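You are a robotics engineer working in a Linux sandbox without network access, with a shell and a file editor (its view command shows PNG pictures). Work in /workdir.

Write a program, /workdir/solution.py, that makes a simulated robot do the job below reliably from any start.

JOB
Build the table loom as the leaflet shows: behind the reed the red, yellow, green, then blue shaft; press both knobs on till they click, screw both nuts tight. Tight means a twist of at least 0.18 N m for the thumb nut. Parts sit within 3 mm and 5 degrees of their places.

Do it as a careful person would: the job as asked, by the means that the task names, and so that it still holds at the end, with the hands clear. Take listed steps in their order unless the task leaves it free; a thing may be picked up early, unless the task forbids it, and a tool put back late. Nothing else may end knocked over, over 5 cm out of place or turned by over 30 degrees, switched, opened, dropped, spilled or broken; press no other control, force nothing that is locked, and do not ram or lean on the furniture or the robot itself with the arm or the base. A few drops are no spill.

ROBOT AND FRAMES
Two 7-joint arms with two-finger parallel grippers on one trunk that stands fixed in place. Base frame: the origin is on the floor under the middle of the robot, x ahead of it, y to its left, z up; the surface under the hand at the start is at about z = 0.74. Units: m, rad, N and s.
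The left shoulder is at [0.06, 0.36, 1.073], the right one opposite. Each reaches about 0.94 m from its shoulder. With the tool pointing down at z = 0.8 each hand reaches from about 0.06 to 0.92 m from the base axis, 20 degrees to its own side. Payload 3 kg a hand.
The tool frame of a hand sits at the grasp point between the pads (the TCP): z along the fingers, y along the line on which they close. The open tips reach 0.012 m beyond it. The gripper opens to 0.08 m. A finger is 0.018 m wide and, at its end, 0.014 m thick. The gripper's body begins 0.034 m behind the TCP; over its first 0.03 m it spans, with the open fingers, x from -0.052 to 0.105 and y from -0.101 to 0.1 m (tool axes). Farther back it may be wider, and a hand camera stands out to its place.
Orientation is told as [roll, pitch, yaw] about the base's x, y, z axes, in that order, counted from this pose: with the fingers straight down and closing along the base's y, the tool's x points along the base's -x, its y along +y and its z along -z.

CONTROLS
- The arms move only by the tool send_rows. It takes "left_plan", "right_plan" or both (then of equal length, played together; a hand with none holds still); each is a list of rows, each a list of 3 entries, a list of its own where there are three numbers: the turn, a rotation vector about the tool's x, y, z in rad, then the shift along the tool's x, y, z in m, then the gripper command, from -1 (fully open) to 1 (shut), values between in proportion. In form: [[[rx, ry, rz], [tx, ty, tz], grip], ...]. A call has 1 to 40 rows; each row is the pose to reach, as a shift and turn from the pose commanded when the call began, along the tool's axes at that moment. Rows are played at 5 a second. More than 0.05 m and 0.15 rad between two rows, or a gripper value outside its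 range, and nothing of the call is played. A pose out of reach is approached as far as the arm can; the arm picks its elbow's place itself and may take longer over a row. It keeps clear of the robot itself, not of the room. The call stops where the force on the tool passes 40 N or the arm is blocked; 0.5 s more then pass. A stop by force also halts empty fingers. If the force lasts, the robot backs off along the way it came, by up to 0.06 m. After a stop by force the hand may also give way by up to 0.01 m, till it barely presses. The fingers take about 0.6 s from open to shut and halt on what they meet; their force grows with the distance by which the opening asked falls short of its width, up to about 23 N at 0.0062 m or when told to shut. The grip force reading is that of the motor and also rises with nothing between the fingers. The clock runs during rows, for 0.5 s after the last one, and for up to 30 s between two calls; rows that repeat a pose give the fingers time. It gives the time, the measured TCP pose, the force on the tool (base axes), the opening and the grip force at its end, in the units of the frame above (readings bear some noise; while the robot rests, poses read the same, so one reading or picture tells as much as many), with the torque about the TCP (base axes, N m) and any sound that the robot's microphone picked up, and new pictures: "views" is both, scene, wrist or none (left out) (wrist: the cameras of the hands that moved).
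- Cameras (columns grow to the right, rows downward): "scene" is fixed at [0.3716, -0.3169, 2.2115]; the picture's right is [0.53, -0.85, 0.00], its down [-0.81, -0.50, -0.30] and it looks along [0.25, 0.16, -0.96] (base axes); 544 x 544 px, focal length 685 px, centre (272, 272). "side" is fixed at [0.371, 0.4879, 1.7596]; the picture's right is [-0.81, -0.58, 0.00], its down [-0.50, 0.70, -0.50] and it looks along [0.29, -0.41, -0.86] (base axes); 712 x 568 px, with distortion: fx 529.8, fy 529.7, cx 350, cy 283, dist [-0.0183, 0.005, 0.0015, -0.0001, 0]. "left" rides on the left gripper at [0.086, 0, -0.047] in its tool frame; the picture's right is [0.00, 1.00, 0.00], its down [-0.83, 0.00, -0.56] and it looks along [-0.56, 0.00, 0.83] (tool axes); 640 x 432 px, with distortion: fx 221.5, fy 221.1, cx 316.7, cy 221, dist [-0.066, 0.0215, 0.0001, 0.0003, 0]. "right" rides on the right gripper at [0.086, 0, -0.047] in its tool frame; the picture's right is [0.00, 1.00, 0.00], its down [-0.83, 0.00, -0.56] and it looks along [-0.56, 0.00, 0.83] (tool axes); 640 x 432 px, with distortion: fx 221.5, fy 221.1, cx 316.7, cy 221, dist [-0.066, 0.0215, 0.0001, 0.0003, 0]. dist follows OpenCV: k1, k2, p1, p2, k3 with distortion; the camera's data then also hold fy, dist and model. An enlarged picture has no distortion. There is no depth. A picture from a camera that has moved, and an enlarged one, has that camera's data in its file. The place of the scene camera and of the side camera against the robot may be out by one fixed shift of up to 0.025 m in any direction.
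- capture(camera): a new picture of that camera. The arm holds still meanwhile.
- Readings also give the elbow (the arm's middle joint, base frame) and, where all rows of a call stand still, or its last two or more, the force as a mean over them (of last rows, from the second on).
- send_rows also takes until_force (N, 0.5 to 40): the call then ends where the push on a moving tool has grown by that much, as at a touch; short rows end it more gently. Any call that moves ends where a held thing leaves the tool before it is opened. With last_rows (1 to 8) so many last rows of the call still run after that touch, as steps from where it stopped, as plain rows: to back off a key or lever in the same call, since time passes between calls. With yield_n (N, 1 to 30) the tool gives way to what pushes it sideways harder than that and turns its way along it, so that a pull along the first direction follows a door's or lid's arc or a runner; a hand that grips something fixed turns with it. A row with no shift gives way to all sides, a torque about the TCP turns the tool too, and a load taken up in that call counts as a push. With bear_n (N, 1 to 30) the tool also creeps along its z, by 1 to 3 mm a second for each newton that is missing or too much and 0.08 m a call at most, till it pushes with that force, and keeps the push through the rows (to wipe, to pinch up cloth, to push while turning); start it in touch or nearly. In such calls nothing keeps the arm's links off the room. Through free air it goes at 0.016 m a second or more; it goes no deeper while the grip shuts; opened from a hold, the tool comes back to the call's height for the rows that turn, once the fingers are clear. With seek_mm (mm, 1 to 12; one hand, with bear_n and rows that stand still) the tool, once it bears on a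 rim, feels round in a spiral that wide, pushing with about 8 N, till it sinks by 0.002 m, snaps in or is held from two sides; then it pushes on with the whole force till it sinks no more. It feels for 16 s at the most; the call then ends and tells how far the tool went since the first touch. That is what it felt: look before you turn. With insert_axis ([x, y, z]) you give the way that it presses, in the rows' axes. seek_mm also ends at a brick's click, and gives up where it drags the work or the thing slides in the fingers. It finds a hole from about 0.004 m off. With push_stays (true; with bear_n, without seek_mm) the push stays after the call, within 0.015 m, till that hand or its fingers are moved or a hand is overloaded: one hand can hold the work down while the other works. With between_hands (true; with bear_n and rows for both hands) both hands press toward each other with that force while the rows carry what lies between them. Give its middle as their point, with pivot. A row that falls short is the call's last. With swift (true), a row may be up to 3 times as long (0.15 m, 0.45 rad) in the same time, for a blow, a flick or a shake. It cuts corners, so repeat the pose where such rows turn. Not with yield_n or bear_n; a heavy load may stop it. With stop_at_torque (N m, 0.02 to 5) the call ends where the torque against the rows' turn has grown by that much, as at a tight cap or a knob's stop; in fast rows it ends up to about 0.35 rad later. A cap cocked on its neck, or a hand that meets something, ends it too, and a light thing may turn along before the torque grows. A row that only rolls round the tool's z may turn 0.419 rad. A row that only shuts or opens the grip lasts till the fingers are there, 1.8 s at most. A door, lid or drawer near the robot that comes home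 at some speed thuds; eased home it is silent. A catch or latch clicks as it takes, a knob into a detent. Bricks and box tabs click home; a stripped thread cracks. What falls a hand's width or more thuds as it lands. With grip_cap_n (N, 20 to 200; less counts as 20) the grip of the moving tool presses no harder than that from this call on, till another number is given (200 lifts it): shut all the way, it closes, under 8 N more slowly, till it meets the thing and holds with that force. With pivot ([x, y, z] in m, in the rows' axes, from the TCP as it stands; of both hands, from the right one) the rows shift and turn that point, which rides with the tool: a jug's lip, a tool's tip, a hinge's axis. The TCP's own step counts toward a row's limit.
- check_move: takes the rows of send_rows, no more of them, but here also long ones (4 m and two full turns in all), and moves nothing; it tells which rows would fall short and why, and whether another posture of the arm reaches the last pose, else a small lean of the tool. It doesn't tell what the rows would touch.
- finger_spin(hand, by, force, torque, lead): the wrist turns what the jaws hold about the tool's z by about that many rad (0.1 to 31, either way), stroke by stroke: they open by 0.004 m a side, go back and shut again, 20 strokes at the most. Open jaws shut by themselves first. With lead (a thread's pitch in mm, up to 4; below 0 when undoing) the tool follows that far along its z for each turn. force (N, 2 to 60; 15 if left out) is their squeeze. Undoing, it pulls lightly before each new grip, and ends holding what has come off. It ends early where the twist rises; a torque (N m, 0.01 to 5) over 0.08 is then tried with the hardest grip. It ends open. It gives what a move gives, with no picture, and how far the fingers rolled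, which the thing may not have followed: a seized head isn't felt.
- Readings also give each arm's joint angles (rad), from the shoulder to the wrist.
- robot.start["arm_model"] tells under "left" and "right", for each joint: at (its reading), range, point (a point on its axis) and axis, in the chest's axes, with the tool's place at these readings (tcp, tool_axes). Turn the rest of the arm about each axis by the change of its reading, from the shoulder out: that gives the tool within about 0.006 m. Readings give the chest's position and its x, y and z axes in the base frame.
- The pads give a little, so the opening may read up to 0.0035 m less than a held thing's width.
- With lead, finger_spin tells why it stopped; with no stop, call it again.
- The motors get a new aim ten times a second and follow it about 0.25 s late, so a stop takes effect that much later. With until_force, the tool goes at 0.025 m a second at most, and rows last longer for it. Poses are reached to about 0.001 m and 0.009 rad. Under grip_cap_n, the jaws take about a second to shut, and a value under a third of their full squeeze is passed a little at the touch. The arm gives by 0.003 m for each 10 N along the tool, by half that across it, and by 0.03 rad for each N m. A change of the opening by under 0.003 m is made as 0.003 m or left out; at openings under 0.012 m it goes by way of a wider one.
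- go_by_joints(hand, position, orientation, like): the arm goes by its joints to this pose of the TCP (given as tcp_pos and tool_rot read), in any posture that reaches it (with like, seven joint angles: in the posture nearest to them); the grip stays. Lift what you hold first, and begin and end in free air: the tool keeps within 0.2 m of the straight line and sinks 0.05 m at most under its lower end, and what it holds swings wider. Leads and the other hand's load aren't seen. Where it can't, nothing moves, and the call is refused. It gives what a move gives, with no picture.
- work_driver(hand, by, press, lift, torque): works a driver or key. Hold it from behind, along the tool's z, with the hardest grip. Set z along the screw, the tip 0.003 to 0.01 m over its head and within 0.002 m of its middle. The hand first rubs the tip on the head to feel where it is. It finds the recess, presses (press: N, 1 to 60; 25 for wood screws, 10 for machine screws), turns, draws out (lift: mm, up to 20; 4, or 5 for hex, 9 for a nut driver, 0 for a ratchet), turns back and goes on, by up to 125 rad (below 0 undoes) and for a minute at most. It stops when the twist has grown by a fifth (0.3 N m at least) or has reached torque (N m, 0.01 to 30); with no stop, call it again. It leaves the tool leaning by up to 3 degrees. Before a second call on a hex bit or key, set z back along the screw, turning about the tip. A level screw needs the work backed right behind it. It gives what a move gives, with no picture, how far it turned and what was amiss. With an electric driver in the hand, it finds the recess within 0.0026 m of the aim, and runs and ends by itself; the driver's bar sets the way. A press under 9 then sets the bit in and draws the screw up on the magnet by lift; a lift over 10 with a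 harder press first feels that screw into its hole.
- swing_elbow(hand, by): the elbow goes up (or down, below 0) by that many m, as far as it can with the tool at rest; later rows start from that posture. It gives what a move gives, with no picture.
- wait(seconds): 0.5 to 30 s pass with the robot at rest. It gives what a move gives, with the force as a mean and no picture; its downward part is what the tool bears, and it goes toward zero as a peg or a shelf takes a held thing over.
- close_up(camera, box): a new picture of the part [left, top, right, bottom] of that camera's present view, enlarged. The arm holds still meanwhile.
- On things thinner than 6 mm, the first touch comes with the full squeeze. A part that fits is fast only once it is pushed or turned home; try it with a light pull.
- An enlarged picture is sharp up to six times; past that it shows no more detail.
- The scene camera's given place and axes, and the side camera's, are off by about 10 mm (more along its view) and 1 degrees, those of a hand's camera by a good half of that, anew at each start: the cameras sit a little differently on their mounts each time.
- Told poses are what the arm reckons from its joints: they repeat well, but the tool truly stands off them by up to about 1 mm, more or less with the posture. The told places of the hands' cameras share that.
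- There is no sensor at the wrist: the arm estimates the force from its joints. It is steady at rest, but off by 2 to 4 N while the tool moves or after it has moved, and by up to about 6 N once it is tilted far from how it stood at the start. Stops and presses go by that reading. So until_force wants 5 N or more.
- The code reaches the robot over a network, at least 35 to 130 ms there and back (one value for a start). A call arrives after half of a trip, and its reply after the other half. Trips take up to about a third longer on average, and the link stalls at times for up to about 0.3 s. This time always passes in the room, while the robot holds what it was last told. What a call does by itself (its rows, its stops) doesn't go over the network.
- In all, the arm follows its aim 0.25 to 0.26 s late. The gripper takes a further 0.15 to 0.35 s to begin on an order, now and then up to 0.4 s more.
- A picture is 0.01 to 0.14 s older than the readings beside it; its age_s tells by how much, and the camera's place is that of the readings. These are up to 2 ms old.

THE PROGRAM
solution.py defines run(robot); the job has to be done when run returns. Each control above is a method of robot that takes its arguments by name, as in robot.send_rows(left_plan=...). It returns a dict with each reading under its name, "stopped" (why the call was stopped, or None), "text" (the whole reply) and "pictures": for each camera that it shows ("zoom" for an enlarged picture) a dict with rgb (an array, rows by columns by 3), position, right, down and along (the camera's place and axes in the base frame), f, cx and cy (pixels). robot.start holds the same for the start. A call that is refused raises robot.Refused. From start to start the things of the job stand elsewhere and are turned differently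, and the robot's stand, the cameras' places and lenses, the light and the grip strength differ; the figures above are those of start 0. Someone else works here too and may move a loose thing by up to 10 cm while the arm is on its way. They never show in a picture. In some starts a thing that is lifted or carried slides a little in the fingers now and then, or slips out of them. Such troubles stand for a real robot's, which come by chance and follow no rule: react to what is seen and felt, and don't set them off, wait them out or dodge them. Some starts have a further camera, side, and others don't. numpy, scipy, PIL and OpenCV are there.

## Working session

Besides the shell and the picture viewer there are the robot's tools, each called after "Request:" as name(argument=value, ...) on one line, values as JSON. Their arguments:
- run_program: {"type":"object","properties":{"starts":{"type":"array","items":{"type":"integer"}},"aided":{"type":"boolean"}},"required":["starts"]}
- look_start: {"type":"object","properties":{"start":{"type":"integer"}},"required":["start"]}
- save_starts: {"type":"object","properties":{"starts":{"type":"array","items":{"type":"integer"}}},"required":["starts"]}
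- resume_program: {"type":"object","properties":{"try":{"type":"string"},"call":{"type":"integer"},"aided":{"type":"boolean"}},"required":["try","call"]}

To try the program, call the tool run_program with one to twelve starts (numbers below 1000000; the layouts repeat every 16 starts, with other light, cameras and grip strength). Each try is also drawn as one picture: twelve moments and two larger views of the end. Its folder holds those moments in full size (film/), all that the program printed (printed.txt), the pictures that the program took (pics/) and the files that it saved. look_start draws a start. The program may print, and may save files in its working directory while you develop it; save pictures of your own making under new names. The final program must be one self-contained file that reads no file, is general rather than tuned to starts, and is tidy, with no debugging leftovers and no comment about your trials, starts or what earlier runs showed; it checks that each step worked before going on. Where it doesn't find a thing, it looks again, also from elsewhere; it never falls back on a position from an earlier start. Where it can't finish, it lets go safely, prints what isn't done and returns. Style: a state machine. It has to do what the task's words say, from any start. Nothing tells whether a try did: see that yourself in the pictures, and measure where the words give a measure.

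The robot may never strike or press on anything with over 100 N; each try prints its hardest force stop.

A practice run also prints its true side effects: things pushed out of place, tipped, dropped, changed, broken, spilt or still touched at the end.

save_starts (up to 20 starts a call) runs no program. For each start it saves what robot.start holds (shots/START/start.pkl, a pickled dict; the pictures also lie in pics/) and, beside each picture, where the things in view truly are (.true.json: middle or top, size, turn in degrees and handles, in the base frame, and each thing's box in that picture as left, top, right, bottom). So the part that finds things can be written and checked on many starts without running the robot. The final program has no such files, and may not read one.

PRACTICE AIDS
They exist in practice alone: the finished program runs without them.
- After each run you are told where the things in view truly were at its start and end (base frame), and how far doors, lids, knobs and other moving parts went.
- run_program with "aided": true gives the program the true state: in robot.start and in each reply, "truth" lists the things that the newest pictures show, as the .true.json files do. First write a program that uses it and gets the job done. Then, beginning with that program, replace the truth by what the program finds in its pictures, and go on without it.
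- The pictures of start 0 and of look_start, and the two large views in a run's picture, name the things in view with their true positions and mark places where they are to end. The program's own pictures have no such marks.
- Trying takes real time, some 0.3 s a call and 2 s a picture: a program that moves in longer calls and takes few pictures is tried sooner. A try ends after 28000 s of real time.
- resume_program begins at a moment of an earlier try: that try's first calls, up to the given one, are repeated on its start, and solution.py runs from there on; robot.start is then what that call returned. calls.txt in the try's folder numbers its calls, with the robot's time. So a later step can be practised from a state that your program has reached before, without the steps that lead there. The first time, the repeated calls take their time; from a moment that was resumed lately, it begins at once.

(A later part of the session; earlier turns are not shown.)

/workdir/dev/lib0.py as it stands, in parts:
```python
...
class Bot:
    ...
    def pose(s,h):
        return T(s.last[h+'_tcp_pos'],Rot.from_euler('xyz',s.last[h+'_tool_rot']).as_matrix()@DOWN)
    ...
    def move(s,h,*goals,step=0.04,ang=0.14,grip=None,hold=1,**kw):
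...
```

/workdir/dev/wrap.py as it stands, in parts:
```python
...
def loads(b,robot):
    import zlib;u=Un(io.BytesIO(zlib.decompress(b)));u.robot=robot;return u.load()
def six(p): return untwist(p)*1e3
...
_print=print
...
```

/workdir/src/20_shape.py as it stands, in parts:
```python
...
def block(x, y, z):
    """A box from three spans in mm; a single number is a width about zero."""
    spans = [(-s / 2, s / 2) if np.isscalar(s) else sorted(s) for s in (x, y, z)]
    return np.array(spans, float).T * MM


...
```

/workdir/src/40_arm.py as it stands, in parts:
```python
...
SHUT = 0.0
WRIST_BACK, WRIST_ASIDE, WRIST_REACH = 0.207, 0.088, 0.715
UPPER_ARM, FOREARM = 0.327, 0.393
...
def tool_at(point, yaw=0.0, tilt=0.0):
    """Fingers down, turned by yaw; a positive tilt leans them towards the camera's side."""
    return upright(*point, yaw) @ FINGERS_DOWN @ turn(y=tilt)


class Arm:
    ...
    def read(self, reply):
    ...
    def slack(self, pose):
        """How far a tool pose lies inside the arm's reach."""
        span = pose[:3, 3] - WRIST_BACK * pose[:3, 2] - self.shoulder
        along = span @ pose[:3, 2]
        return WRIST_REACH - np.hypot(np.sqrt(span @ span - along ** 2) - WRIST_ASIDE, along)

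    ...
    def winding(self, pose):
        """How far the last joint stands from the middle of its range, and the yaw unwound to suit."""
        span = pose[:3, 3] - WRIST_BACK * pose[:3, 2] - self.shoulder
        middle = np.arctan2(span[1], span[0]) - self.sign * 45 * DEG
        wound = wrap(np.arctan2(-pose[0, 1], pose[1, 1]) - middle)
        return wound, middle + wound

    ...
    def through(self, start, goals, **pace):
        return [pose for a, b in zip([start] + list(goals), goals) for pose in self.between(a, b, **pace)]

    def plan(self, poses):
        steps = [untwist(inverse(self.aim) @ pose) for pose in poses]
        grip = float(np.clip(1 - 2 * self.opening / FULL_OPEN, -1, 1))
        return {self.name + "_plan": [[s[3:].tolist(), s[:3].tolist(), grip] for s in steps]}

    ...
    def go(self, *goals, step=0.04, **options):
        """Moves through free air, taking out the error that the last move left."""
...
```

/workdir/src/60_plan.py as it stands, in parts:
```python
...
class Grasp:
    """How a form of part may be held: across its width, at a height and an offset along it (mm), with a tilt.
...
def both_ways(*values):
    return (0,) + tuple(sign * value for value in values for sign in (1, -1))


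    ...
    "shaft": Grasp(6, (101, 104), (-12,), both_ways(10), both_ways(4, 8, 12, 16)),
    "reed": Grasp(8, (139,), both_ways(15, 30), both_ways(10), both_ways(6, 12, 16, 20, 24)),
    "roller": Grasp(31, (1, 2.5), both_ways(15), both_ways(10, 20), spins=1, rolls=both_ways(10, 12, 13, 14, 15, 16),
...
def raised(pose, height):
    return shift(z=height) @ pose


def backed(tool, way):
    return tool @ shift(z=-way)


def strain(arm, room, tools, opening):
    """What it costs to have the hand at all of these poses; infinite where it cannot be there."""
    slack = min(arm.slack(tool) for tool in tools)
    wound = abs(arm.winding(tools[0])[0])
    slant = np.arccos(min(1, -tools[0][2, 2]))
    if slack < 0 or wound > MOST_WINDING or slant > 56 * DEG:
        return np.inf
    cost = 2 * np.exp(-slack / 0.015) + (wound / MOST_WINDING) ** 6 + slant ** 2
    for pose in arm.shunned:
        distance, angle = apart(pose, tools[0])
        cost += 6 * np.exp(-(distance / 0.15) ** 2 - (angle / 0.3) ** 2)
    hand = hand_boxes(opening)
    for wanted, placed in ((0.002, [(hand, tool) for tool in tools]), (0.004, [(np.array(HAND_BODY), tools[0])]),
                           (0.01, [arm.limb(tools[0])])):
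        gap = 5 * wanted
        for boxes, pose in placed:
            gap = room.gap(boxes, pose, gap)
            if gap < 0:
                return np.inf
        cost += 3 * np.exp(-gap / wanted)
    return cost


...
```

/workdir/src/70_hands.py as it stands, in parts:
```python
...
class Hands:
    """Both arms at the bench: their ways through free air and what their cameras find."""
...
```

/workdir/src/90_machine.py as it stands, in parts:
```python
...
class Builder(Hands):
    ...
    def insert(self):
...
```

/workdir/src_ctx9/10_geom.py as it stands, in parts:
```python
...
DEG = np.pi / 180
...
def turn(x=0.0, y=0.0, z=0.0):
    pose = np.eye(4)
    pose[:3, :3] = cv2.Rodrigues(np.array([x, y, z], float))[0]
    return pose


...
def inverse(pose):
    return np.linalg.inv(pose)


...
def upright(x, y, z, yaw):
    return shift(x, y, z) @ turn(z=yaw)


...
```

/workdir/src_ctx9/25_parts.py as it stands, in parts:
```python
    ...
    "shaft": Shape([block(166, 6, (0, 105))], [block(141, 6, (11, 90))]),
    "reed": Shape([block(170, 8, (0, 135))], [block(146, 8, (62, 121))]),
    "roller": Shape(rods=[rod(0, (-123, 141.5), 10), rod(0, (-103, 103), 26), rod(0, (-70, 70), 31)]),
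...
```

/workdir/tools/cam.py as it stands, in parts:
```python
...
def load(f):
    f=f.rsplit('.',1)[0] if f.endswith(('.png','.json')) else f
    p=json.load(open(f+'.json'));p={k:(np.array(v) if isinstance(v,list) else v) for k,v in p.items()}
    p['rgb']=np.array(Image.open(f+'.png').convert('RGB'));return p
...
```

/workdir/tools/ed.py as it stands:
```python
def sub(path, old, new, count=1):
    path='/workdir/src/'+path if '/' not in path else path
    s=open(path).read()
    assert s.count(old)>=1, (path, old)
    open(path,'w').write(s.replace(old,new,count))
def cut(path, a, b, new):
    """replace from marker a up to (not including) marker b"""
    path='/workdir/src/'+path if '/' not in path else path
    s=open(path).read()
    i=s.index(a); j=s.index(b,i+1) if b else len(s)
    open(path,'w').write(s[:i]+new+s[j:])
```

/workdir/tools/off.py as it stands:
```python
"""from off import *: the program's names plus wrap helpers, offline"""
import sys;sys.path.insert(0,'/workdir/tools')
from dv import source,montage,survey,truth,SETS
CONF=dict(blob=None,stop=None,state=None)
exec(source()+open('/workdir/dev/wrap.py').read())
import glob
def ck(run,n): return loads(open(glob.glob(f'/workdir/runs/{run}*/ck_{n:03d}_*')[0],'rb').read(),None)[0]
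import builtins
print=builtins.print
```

View /workdir/tmp/a.jpg

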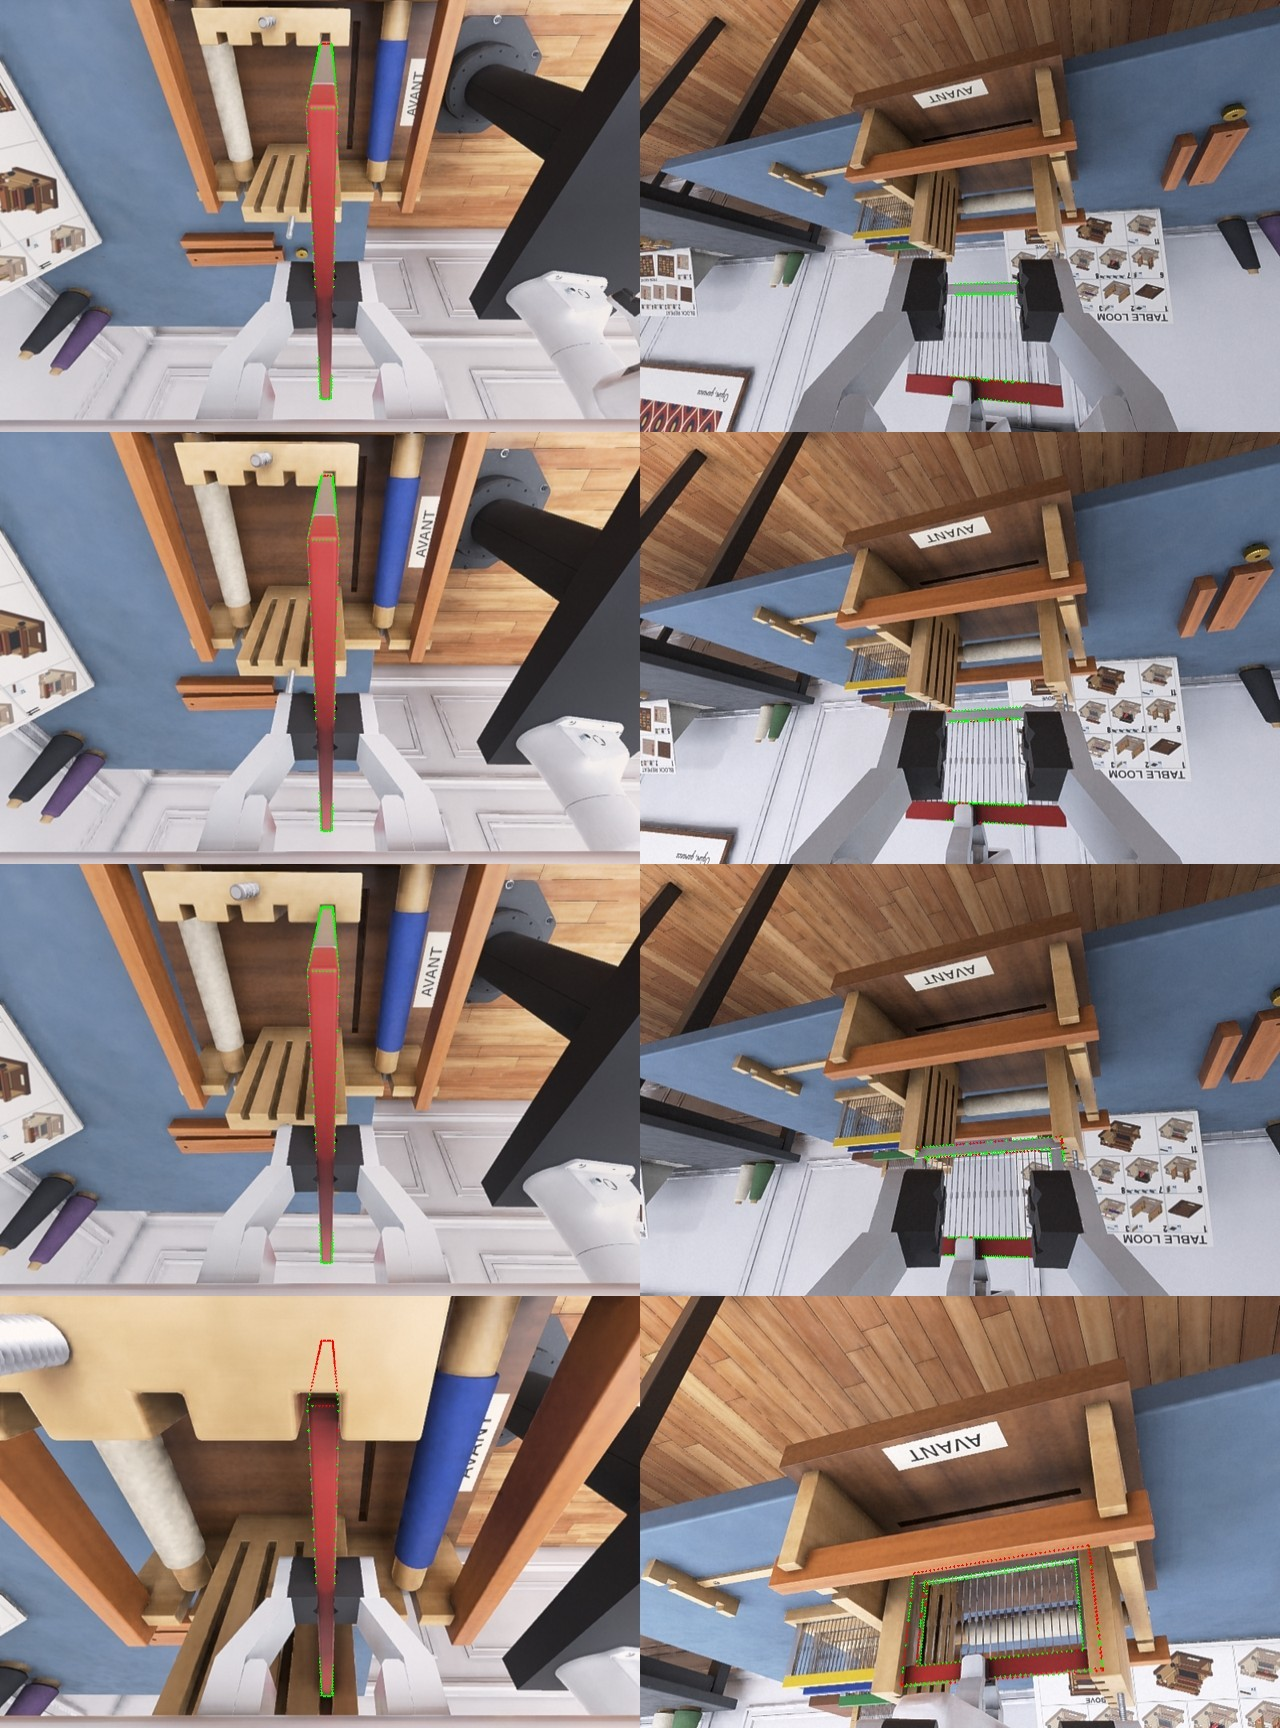

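```bash
cd /workdir; cat > dev/j2.py <<'E'
import sys,re;sys.path.insert(0,'/workdir/tools')
from off import *
for run in ('046_start1010','046_start1011','046_start1012','046_start1013'):
    for f in sorted(glob.glob(f'/workdir/runs/{run}/ck_*_insert_*')+glob.glob(f'/workdir/runs/{run}/ck_*_recover_*')):
        b=loads(open(f,'rb').read(),None)[0]
        for a in b.arms:
            if 'recover' in f and a.shunned and 'reach' in b.setbacks[-1]:
                p=a.shunned[-1];print('FAIL',f[-28:],a.name,np.round(p[:3,3],2).tolist(),'d %.3f'%(WRIST_REACH-a.slack(p)),'wound %.0f'%(a.winding(p)[0]/DEG),np.round(a.joints,2).tolist(),np.round(six(inverse(p)@a.pose)).tolist())
            elif a.watching and b.move.attempts==0:
                p=a.pose;print('ok  ',f[-28:],a.name,np.round(p[:3,3],2).tolist(),'d %.3f'%(WRIST_REACH-a.slack(p)),'wound %.0f'%(a.winding(p)[0]/DEG),np.round(a.joints,2).tolist())
print([(j['range']) for j in pickle.load(open('/workdir/shots/1/start.pkl','rb'))['arm_model']['right']['joints']] if 'joints' in pickle.load(open('/workdir/shots/1/start.pkl','rb'))['arm_model']['right'] else pickle.load(open('/workdir/shots/1/start.pkl','rb'))['arm_model']['right'])
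E
OMP_NUM_THREADS=1 python3 dev/j2.py | sort -k7 | awk '{print}' | cut -c1-230 | sort -t' ' -k1,1 -s | head -90
```

```text
FAIL 3/ck_075_recover_call385.pkl right [0.3, -0.32, 0.99] d 0.126 wound 15 [-1.18, -1.73, 0.84, 3.04, 1.18, 1.84, -1.67] [11.0, -44.0, -38.0, 88.0, 120.0, 210.0]
FAIL 0/ck_191_recover_call920.pkl right [0.29, -0.25, 1.03] d 0.137 wound -53 [-0.78, -1.71, 0.74, 3.03, 1.01, 1.61, -0.92] [-6.0, -74.0, -21.0, 32.0, 125.0, 93.0]
FAIL 2/ck_091_recover_call483.pkl right [0.3, -0.37, 0.99] d 0.142 wound 29 [-1.37, -1.72, 0.86, 3.03, 1.22, 1.93, -1.9] [-0.0, -25.0, -23.0, 57.0, 85.0, 147.0]
FAIL 0/ck_077_recover_call404.pkl right [0.3, -0.37, 0.99] d 0.144 wound 28 [-1.35, -1.72, 0.86, 3.03, 1.23, 1.92, -1.88] [1.0, -24.0, -23.0, 63.0, 84.0, 145.0]
ok   12/ck_157_insert_call853.pkl right [0.36, -0.25, 1.07] d 0.207 wound -45 [0.62, -1.09, -0.33, 3.04, -0.45, 0.77, 0.31]
ok   10/ck_140_insert_call752.pkl right [0.36, -0.25, 1.07] d 0.208 wound -44 [0.07, -1.08, 0.33, 3.03, 0.47, 0.77, -0.33]
ok   13/ck_134_insert_call690.pkl right [0.36, -0.2, 1.07] d 0.223 wound -56 [0.49, -0.95, 0.02, 3.0, -0.09, 0.66, 0.22]
ok   11/ck_048_insert_call275.pkl left [0.28, 0.05, 0.96] d 0.225 wound 69 [-0.06, -1.08, 1.32, 2.86, 1.42, 0.78, -0.51]
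ok   13/ck_043_insert_call252.pkl left [0.29, 0.05, 0.96] d 0.229 wound 70 [-0.04, -1.01, 1.3, 2.86, 1.37, 0.71, -0.48]
ok   13/ck_067_insert_call354.pkl right [0.42, -0.22, 1.02] d 0.237 wound -46 [0.07, -0.63, 0.41, 2.94, 0.52, 0.4, -0.33]
ok   13/ck_078_insert_call404.pkl right [0.26, -0.37, 1.14] d 0.254 wound 33 [-0.08, -1.48, -0.23, 2.91, 0.13, 1.47, -1.0]
ok   10/ck_080_insert_call425.pkl right [0.26, -0.42, 1.15] d 0.270 wound 46 [-0.34, -1.33, -0.23, 2.86, 0.2, 1.48, -1.29]
ok   12/ck_094_insert_call502.pkl right [0.26, -0.42, 1.14] d 0.270 wound 47 [-0.32, -1.34, -0.26, 2.86, 0.18, 1.49, -1.27]
ok   12/ck_044_insert_call268.pkl left [0.29, -0.0, 0.96] d 0.270 wound 74 [0.13, -0.48, 1.1, 2.82, 0.71, 0.25, -0.02]
ok   10/ck_045_insert_call274.pkl left [0.29, -0.0, 0.96] d 0.272 wound 73 [0.15, -0.45, 1.07, 2.82, 0.65, 0.23, 0.03]
ok   10/ck_194_insert_call939.pkl right [0.27, -0.35, 1.19] d 0.279 wound 8 [-0.29, -1.42, 0.0, 2.82, 0.35, 1.47, -0.89]
ok   11/ck_085_insert_call435.pkl right [0.48, -0.2, 0.99] d 0.286 wound -46 [0.01, -0.33, 0.43, 2.79, 0.42, 0.23, -0.28]
ok   13/ck_102_insert_call527.pkl left [0.32, -0.01, 1.0] d 0.312 wound 87 [0.31, -0.39, 0.72, 2.73, -0.05, 0.36, 0.74]
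ok   13/ck_110_insert_call569.pkl left [0.34, -0.01, 1.0] d 0.323 wound 84 [0.28, -0.33, 0.7, 2.69, -0.13, 0.35, 0.75]
ok   13/ck_035_insert_call214.pkl left [0.38, 0.0, 0.99] d 0.327 wound 79 [-0.35, -0.64, 1.36, 2.62, 0.87, 0.45, -0.04]
ok   11/ck_056_insert_call314.pkl left [0.38, 0.0, 0.99] d 0.329 wound 79 [-0.45, -0.93, 1.42, 2.57, 1.19, 0.69, -0.23]
ok   12/ck_133_insert_call737.pkl left [0.29, -0.04, 1.02] d 0.331 wound 93 [0.07, -0.63, 1.11, 2.65, 0.49, 0.53, 0.43]
ok   10/ck_116_insert_call634.pkl left [0.29, -0.04, 1.02] d 0.332 wound 93 [0.18, -0.51, 0.96, 2.66, 0.22, 0.47, 0.62]
ok   12/ck_193_insert_call989.pkl left [0.29, -0.06, 0.96] d 0.334 wound 94 [-0.26, -0.91, 1.52, 2.57, 1.08, 0.62, 0.1]
ok   13/ck_118_insert_call611.pkl left [0.37, -0.01, 1.0] d 0.335 wound 81 [0.25, -0.27, 0.66, 2.65, -0.2, 0.34, 0.75]
ok   10/ck_183_insert_call894.pkl left [0.29, -0.06, 0.96] d 0.335 wound 94 [-0.08, -0.35, 1.25, 2.66, 0.03, 0.3, 0.82]
ok   12/ck_141_insert_call775.pkl left [0.31, -0.04, 1.02] d 0.339 wound 90 [0.02, -0.56, 1.1, 2.62, 0.42, 0.49, 0.44]
ok   10/ck_124_insert_call672.pkl left [0.32, -0.04, 1.02] d 0.343 wound 90 [0.16, -0.44, 0.93, 2.63, 0.13, 0.46, 0.64]
ok   13/ck_126_insert_call649.pkl left [0.39, -0.01, 1.0] d 0.349 wound 78 [0.23, -0.21, 0.63, 2.6, -0.25, 0.34, 0.74]
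ok   12/ck_149_insert_call814.pkl left [0.34, -0.04, 1.02] d 0.351 wound 87 [-0.04, -0.49, 1.1, 2.59, 0.35, 0.47, 0.44]
ok   10/ck_132_insert_call710.pkl left [0.34, -0.04, 1.02] d 0.354 wound 87 [0.11, -0.37, 0.91, 2.59, 0.04, 0.44, 0.66]
ok   10/ck_108_insert_call593.pkl left [0.32, -0.06, 1.0] d 0.356 wound 90 [0.0, -0.33, 1.08, 2.59, 0.01, 0.39, 0.75]
ok   12/ck_125_insert_call697.pkl left [0.32, -0.06, 1.0] d 0.357 wound 91 [-0.16, -0.46, 1.28, 2.58, 0.32, 0.41, 0.54]
ok   12/ck_052_insert_call311.pkl left [0.38, -0.05, 0.99] d 0.369 wound 83 [-0.44, -0.45, 1.44, 2.52, 0.48, 0.36, 0.3]
ok   10/ck_037_insert_call236.pkl left [0.38, -0.05, 0.99] d 0.375 wound 83 [-0.3, -0.21, 1.24, 2.52, -0.14, 0.33, 0.74]
ok   12/ck_081_insert_call433.pkl left [0.42, -0.04, 1.02] d 0.390 wound 78 [-0.05, -0.16, 0.91, 2.47, -0.24, 0.39, 0.73]
ok   10/ck_069_insert_call376.pkl left [0.42, -0.04, 1.02] d 0.395 wound 78 [-0.46, -0.31, 1.34, 2.45, 0.19, 0.39, 0.42]
ok   13/ck_086_insert_call446.pkl left [0.57, 0.26, 0.99] d 0.421 wound -33 [0.88, -0.0, -0.78, 2.34, 0.61, 0.78, -1.73]
ok   12/ck_102_insert_call548.pkl left [0.57, 0.21, 0.99] d 0.425 wound -28 [0.27, 0.02, -0.07, 2.32, 0.63, 0.74, -1.66]
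ok   10/ck_090_insert_call490.pkl left [0.58, 0.21, 0.99] d 0.432 wound -28 [0.56, 0.04, -0.36, 2.3, 0.64, 0.75, -1.66]
ok   11/ck_028_insert_call147.pkl right [0.56, -0.5, 0.94] d 0.452 wound 60 [0.52, 0.25, -0.93, 2.22, 0.75, 1.03, -2.28]
ok   10/ck_017_insert_call110.pkl right [0.56, -0.55, 0.94] d 0.476 wound 64 [-0.26, 0.21, -0.21, 2.14, 0.56, 1.0, -2.23]
ok   13/ck_094_insert_call487.pkl left [0.58, 0.09, 1.11] d 0.491 wound -14 [0.8, -0.03, -0.39, 2.1, 0.45, 0.88, -1.24]
ok   13/ck_027_insert_call175.pkl right [0.63, -0.27, 0.94] d 0.496 wound 50 [0.66, 0.35, -0.65, 2.05, 0.78, 1.01, -2.12]
ok   11/ck_038_insert_call211.pkl right [0.64, -0.27, 0.94] d 0.499 wound 50 [0.58, 0.33, -0.56, 2.04, 0.76, 0.99, -2.1]
ok   12/ck_034_insert_call206.pkl right [0.64, -0.32, 0.94] d 0.501 wound 55 [0.13, 0.29, -0.18, 2.05, 0.6, 0.96, -2.09]
ok   10/ck_027_insert_call176.pkl right [0.64, -0.32, 0.94] d 0.506 wound 55 [-0.04, 0.29, -0.0, 2.03, 0.55, 0.95, -2.05]
ok   13/ck_017_insert_call112.pkl right [0.64, -0.5, 0.95] d 0.545 wound 71 [0.28, 0.49, -0.71, 1.85, 0.74, 1.25, -2.42]
ok   12/ck_022_insert_call121.pkl right [0.64, -0.55, 0.94] d 0.567 wound 75 [-0.19, 0.46, -0.26, 1.78, 0.53, 1.22, -2.36]
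ok   12/ck_110_insert_call589.pkl left [0.65, 0.04, 1.11] d 0.591 wound -29 [0.25, 0.28, 0.18, 1.67, 0.41, 1.08, -1.42]
ok   10/ck_098_insert_call529.pkl left [0.65, 0.04, 1.1] d 0.593 wound -28 [0.46, 0.29, -0.06, 1.66, 0.48, 1.1, -1.46]
{'at': [0.05166, -0.04136, -0.01169, 2.23228, -0.00035, 0.95016, 0.03997], 'range': [[-2.86234, 2.86234], [-1.72788, 1.72788], [-2.86234, 2.86234], [0.10472, 3.03687], [-2.86234, 2.86234], [-0.57596, 3.12414], [-3.64774, 2.07694]]
```

```bash
cd /workdir; cp -r src src_ctx10
python3 - <<'E'
import sys;sys.path.insert(0,'tools')
from ed import *
sub('25_parts.py','[block(146, 8, (62, 121))]','[block(147.5, 8, (70, 119))]')
sub('60_plan.py','"reed": Grasp(8, (139,), both_ways(15, 30),','"reed": Grasp(8, (139,), (-18,),')
sub('40_arm.py','WRIST_BACK, WRIST_ASIDE, WRIST_REACH = 0.207, 0.088, 0.715','WRIST_BACK, WRIST_ASIDE, WRIST_REACH, WRIST_FOLDED = 0.207, 0.088, 0.715, 0.225')
sub('60_plan.py','if slack < 0 or wound >','if not 0 <= slack < WRIST_REACH - WRIST_FOLDED or wound >')
sub('40_arm.py','np.arctan2(-pose[0, 1], pose[1, 1]) - middle','np.arctan2(-pose[0, 1] - pose[1, 0], pose[1, 1] - pose[0, 0]) - middle')
E
cat > dev/x_level.py <<'E'
def run(robot):
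    import time
    h=Hands(robot);res=[]
    for arm in h.arms: arm.go(arm.home)
    shown=0
    for arm in h.arms:
        for side in (1,-1):
            for az in (-60,-30,0,30,60):
                line=''
                for y in np.arange(-0.15,0.86,0.1)*arm.sign:
                    tool=upright(0.49,y,0.745,az*DEG)@turn(y=-90*DEG)@tool_at((0,0,0),side*90*DEG)
                    back=backed(tool,0.07);high=raised(back,0.2)
                    way=arm.through(arm.pose,[high,back,tool,raised(tool,0.03),raised(tool,0.25),tool_at((0.6,0.15*arm.sign,1.1),-90*DEG*arm.sign)],step=0.2,swing=0.25)
                    arm.aim=arm.pose
                    t=time.time()
                    try: r=robot.check_move(**arm.plan(way))['text']
                    except robot.Refused as e: r='REFUSED '+str(e)
                    res.append((arm.name,side,az,y,len(way),arm.winding(tool)[0]/DEG,r))
                    if shown<3: _print(r,time.time()-t);shown+=1
    pickle.dump(res,open('level.pkl','wb'))
E
python3 tools/build.py x=dev/x_level.py
```

```text
(no output)
```

Request:
run_program(starts=[1])

```text
start 1: the program ran to its end; ended at 33 s after 222 calls; force stops 0; side effects: none; picture: runs/047_start1/film.png
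truly, at the start (base frame, m): loom base middle [0.784, -0.063, 0.753], turned -92.0 degrees; loom side middle [0.788, 0.372, 0.79], turned -92.0 degrees; breast beam middle [0.839, 0.122, 0.753], turned -175.0 degrees; castle post middle [0.906, -0.457, 0.837], turned -95.0 degrees; loom side middle [0.737, 0.483, 0.79], turned -85.0 degrees; breast beam middle [0.759, 0.174, 0.753], turned 4.0 degrees; castle post middle [0.867, -0.557, 0.837], turned -68.0 degrees; cloth roller middle [0.588, -0.373, 0.761], turned 0.0 degrees; warp roller middle [0.662, -0.373, 0.761], turned 180.0 degrees; red heddle shaft middle [0.84, -0.34, 0.797], turned -90.0 degrees; yellow heddle shaft middle [0.756, -0.34, 0.797], turned -90.0 degrees; green heddle shaft middle [0.882, -0.34, 0.797], turned -90.0 degrees; blue heddle shaft middle [0.798, -0.34, 0.797], turned -90.0 degrees; loom reed middle [0.924, -0.34, 0.812], turned -90.0 degrees; reed cap middle [0.813, 0.244, 0.752], turned -2.0 degrees; castle top middle [0.83, 0.307, 0.748], turned -4.0 degrees
truly, at the end (base frame, m): loom base middle [0.784, -0.063, 0.753], turned -92.0 degrees; loom side middle [0.788, 0.372, 0.79], turned -92.0 degrees; breast beam middle [0.839, 0.122, 0.753], turned -175.0 degrees; castle post middle [0.906, -0.457, 0.837], turned -95.0 degrees; loom side middle [0.737, 0.483, 0.79], turned -85.0 degrees; breast beam middle [0.759, 0.174, 0.753], turned 4.0 degrees; castle post middle [0.867, -0.557, 0.837], turned -68.0 degrees; cloth roller middle [0.588, -0.373, 0.761], turned 0.0 degrees; warp roller middle [0.662, -0.373, 0.761], turned 180.0 degrees; red heddle shaft middle [0.84, -0.34, 0.797], turned -90.0 degrees; yellow heddle shaft middle [0.756, -0.34, 0.797], turned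 -90.0 degrees; green heddle shaft middle [0.882, -0.34, 0.797], turned -90.0 degrees; blue heddle shaft middle [0.798, -0.34, 0.797], turned -90.0 degrees; loom reed middle [0.924, -0.34, 0.812], turned -90.0 degrees; reed cap middle [0.813, 0.244, 0.752], turned -2.0 degrees; castle top middle [0.83, 0.307, 0.748], turned -4.0 degrees
every row is in reach 0.5064222812652588
every row is in reach 0.21269917488098145
every row is in reach 0.21949052810668945
```

```bash
cd /workdir; python3 - <<'E'
import pickle,collections
res=pickle.load(open('runs/047_start1/level.pkl','rb'))
rows=collections.OrderedDict()
for n,s,az,y,k,w,r in res: rows.setdefault((n,s,az),[]).append(('%4.0f%s'%(w,'+' if r.startswith('every') else '-')))
print('y',[round(r[3],2) for r in res[:11]])
for k,v in rows.items(): print(k,' '.join(v))
bad=[r for r in res if not r[-1].startswith('every')]
for r in bad[::6]: print(r[:3],round(r[3],2),r[4],r[-1][:330])
E
```

```text
y [np.float64(-0.15), np.float64(-0.05), np.float64(0.05), np.float64(0.15), np.float64(0.25), np.float64(0.35), np.float64(0.45), np.float64(0.55), np.float64(0.65), np.float64(0.75), np.float64(0.85)]
('left', 1, -60)  120+  110+   97+   80+   63+   48+   35+   26+   20+   15+   11-
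('left', 1, -30)  163-  156-  144-  128-  107+   85+   67+   56+   48+   42+   38+
('left', 1, 0) -159- -164- -171-  178-  161-  138-  113-   95+   83+   75+   69+
('left', 1, 30) -127- -131- -136- -144- -155- -171-  168-  146-  128-  116+  108+
('left', 1, 60) -100- -104- -109- -115- -123- -135- -150- -167-  176-  162-  151-
('left', -1, -60)  -60-  -70-  -83- -100- -117- -132- -145- -154+ -160+ -165- -169-
('left', -1, -30)  -17+  -24+  -36-  -52-  -73-  -95- -113- -124- -132- -138- -142-
('left', -1, 0)   21-   16-    9-   -2-  -19-  -42-  -67-  -85-  -97- -105- -111-
('left', -1, 30)   53-   49+   44+   36+   25+    9+  -12-  -34-  -52-  -64-  -72-
('left', -1, 60)   80-   76+   71+   65+   57+   45+   30+   13+   -4+  -18+  -29+
('right', 1, -60)  -80-  -76+  -71+  -65+  -57+  -45+  -30+  -13+    4+   18+   29+
('right', 1, -30)  -53-  -49+  -44+  -36+  -25+   -9+   12-   34-   52-   64-   72-
('right', 1, 0)  -21-  -16-   -9-    2-   19-   42-   67-   85-   97-  105-  111-
('right', 1, 30)   17+   24+   36-   52-   74-   95-  113-  125-  133-  138-  142-
('right', 1, 60)   60-   70-   83-  100-  117-  132-  145-  154+  160+  165-  169-
('right', -1, -60)  100-  104-  109-  115-  123-  135-  150-  167- -176- -162- -151-
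('right', -1, -30)  127-  131-  136-  144-  155-  171- -168- -146- -128- -116+ -108+
('right', -1, 0)  159-  164-  171- -178- -161- -138- -113-  -95+  -83+  -75+  -69+
('right', -1, 30) -163- -156- -144- -128- -106+  -85+  -67+  -55+  -47+  -42+  -38+
('right', -1, 60) -120+ -110+  -97+  -80+  -63+  -48+  -35+  -26+  -20+  -15+  -11-
('left', 1, -60) 0.85 24 left hand would fall short: row 7, 8, 9, 10, 11 (row 7: the arm is stretched; short by 0.013 m and 0.035 rad; another posture of the arm reaches the last pose)
('left', 1, 0) -0.05 41 REFUSED the rows must be a list of 1 to 40 entries
('left', 1, 30) -0.15 37 left hand would fall short: row 14, 15, 16, 17, 18, 19, 20, 21, 22, 23, 24, 25, 26, 27, 28, 29, 30 (row 14: the arm would meet the robot's body; short by 0.009 m and 1.466 rad; another posture of the arm reaches the last pose)
('left', 1, 30) 0.45 33 left hand would fall short: row 7, 8, 9, 10, 11, 12, 13, 14, 15, 16, 17, 18, 19 (row 7: joint 4 at its end (1 is at the shoulder); short by 0.013 m and 0.175 rad; another posture of the arm reaches the last pose)
('left', 1, 60) 0.15 33 left hand would fall short: row 14, 15, 16, 17, 18, 19, 20, 21, 22, 23, 24, 25 (row 14: the arm would meet the robot's body; short by 0.005 m and 1.187 rad; another posture of the arm reaches the last pose)
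('left', 1, 60) 0.75 37 left hand would fall short: row 11, 12, 13, 14, 15, 16, 17, 18, 19, 20, 21 (row 11: joint 5 at its end (1 is at the shoulder); short by 0.013 m and 0.157 rad; another posture of the arm reaches the last pose)
('left', -1, -60) 0.25 27 left hand would fall short: row 6, 7, 8, 9, 10, 11, 12, 13, 14, 15, 16, 17, 18, 19, 20, 21, 22, 25, 26, 27 (row 6: the arm would meet the robot's body; short by 0.013 m and 0.157 rad; another posture of the arm reaches the last pose)
('left', -1, -30) 0.15 24 left hand would fall short: row 6, 7, 8, 9, 10, 11, 12, 13, 14, 15, 16, 17, 18, 19 (row 6: joint 4 at its end (1 is at the shoulder); short by 0.034 m and 0.244 rad; another posture of the arm reaches the last pose)
('left', -1, -30) 0.75 24 left hand would fall short: row 13, 14, 15 (row 13: joint 2, 7 at its end (1 is at the shoulder); short by 0.022 m and 0.017 rad; another posture of the arm reaches the last pose)
('left', -1, 0) 0.25 22 left hand would fall short: row 5, 6, 7, 8, 9, 10, 11, 12, 13, 14, 15, 16 (row 5: joint 4 at its end (1 is at the shoulder); short by 0.017 m and 0.122 rad; another posture of the arm reaches the last pose)
('left', -1, 0) 0.85 21 left hand would fall short: row 9, 10, 11, 12, 13, 14, 19, 20, 21 (row 9: joint 5, 6 at its end (1 is at the shoulder); short by 0.005 m and 0.035 rad; another posture of the arm reaches the last pose)
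('left', -1, 30) 0.85 21 left hand would fall short: row 7, 8, 9, 10, 11, 12, 13, 14, 15 (row 7: joint 2, 5 at its end (1 is at the shoulder); short by 0.023 m and 0.122 rad; another posture of the arm reaches the last pose)
('right', 1, -30) -0.65 20 right hand would fall short: row 7, 8, 9, 10, 11, 12, 13, 14, 15, 18, 19, 20 (row 7: joint 5 at its end (1 is at the shoulder); short by 0.014 m and 0.122 rad; another posture of the arm reaches the last pose)
('right', 1, 0) -0.15 22 right hand would fall short: row 11, 12 (row 11: the arm would meet the robot's body; short by 0.039 m and 0.0 rad; another posture of the arm reaches the last pose)
('right', 1, 0) -0.75 21 right hand would fall short: row 10, 11, 12, 13 (row 10: joint 2, 6 at its end (1 is at the shoulder); short by 0.082 m and 0.017 rad; another posture of the arm reaches the last pose)
('right', 1, 30) -0.45 24 right hand would fall short: row 8, 9, 10, 11, 12, 13, 14, 15, 16, 17 (row 8: joint 4, 7 at its end (1 is at the shoulder); short by 0.008 m and 0.14 rad; another posture of the arm reaches the last pose)
('right', 1, 60) 0.05 27 right hand would fall short: row 11, 12, 13, 14, 15, 16, 17, 18, 19, 20 (row 11: joint 5 at its end (1 is at the shoulder); short by 0.038 m and 0.227 rad; another posture of the arm reaches the last pose)
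('right', 1, 60) -0.75 27 right hand would fall short: row 15, 16 (row 15: joint 2, 7 at its end (1 is at the shoulder); short by 0.02 m and 0.0 rad; another posture of the arm reaches the last pose)
('right', -1, -60) -0.25 33 right hand would fall short: row 14, 15, 16, 17, 18, 19, 20, 21, 22, 23, 24, 25 (row 14: the arm would meet the robot's body; short by 0.004 m and 1.082 rad; another posture of the arm reaches the last pose)
('right', -1, -60) -0.85 36 right hand would fall short: row 12, 13, 14, 15, 16, 17, 18, 19, 20 (row 12: joint 5 at its end (1 is at the shoulder); short by 0.028 m and 0.279 rad; another posture of the arm reaches the last pose)
('right', -1, -30) -0.35 37 right hand would fall short: row 14, 15, 16, 17, 18, 19, 20, 21, 22, 23, 24, 25, 26, 27, 28, 29, 30 (row 14: the arm would meet the robot's body; short by 0.002 m and 0.733 rad; another posture of the arm reaches the last pose)
('right', -1, 0) -0.05 41 REFUSED the rows must be a list of 1 to 40 entries
('right', -1, 30) 0.05 27 right hand would fall short: row 7, 8, 9, 10, 11, 12, 13, 14, 15, 16 (row 7: joint 5 at its end (1 is at the shoulder); short by 0.054 m and 0.192 rad; another posture of the arm reaches the last pose)
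```

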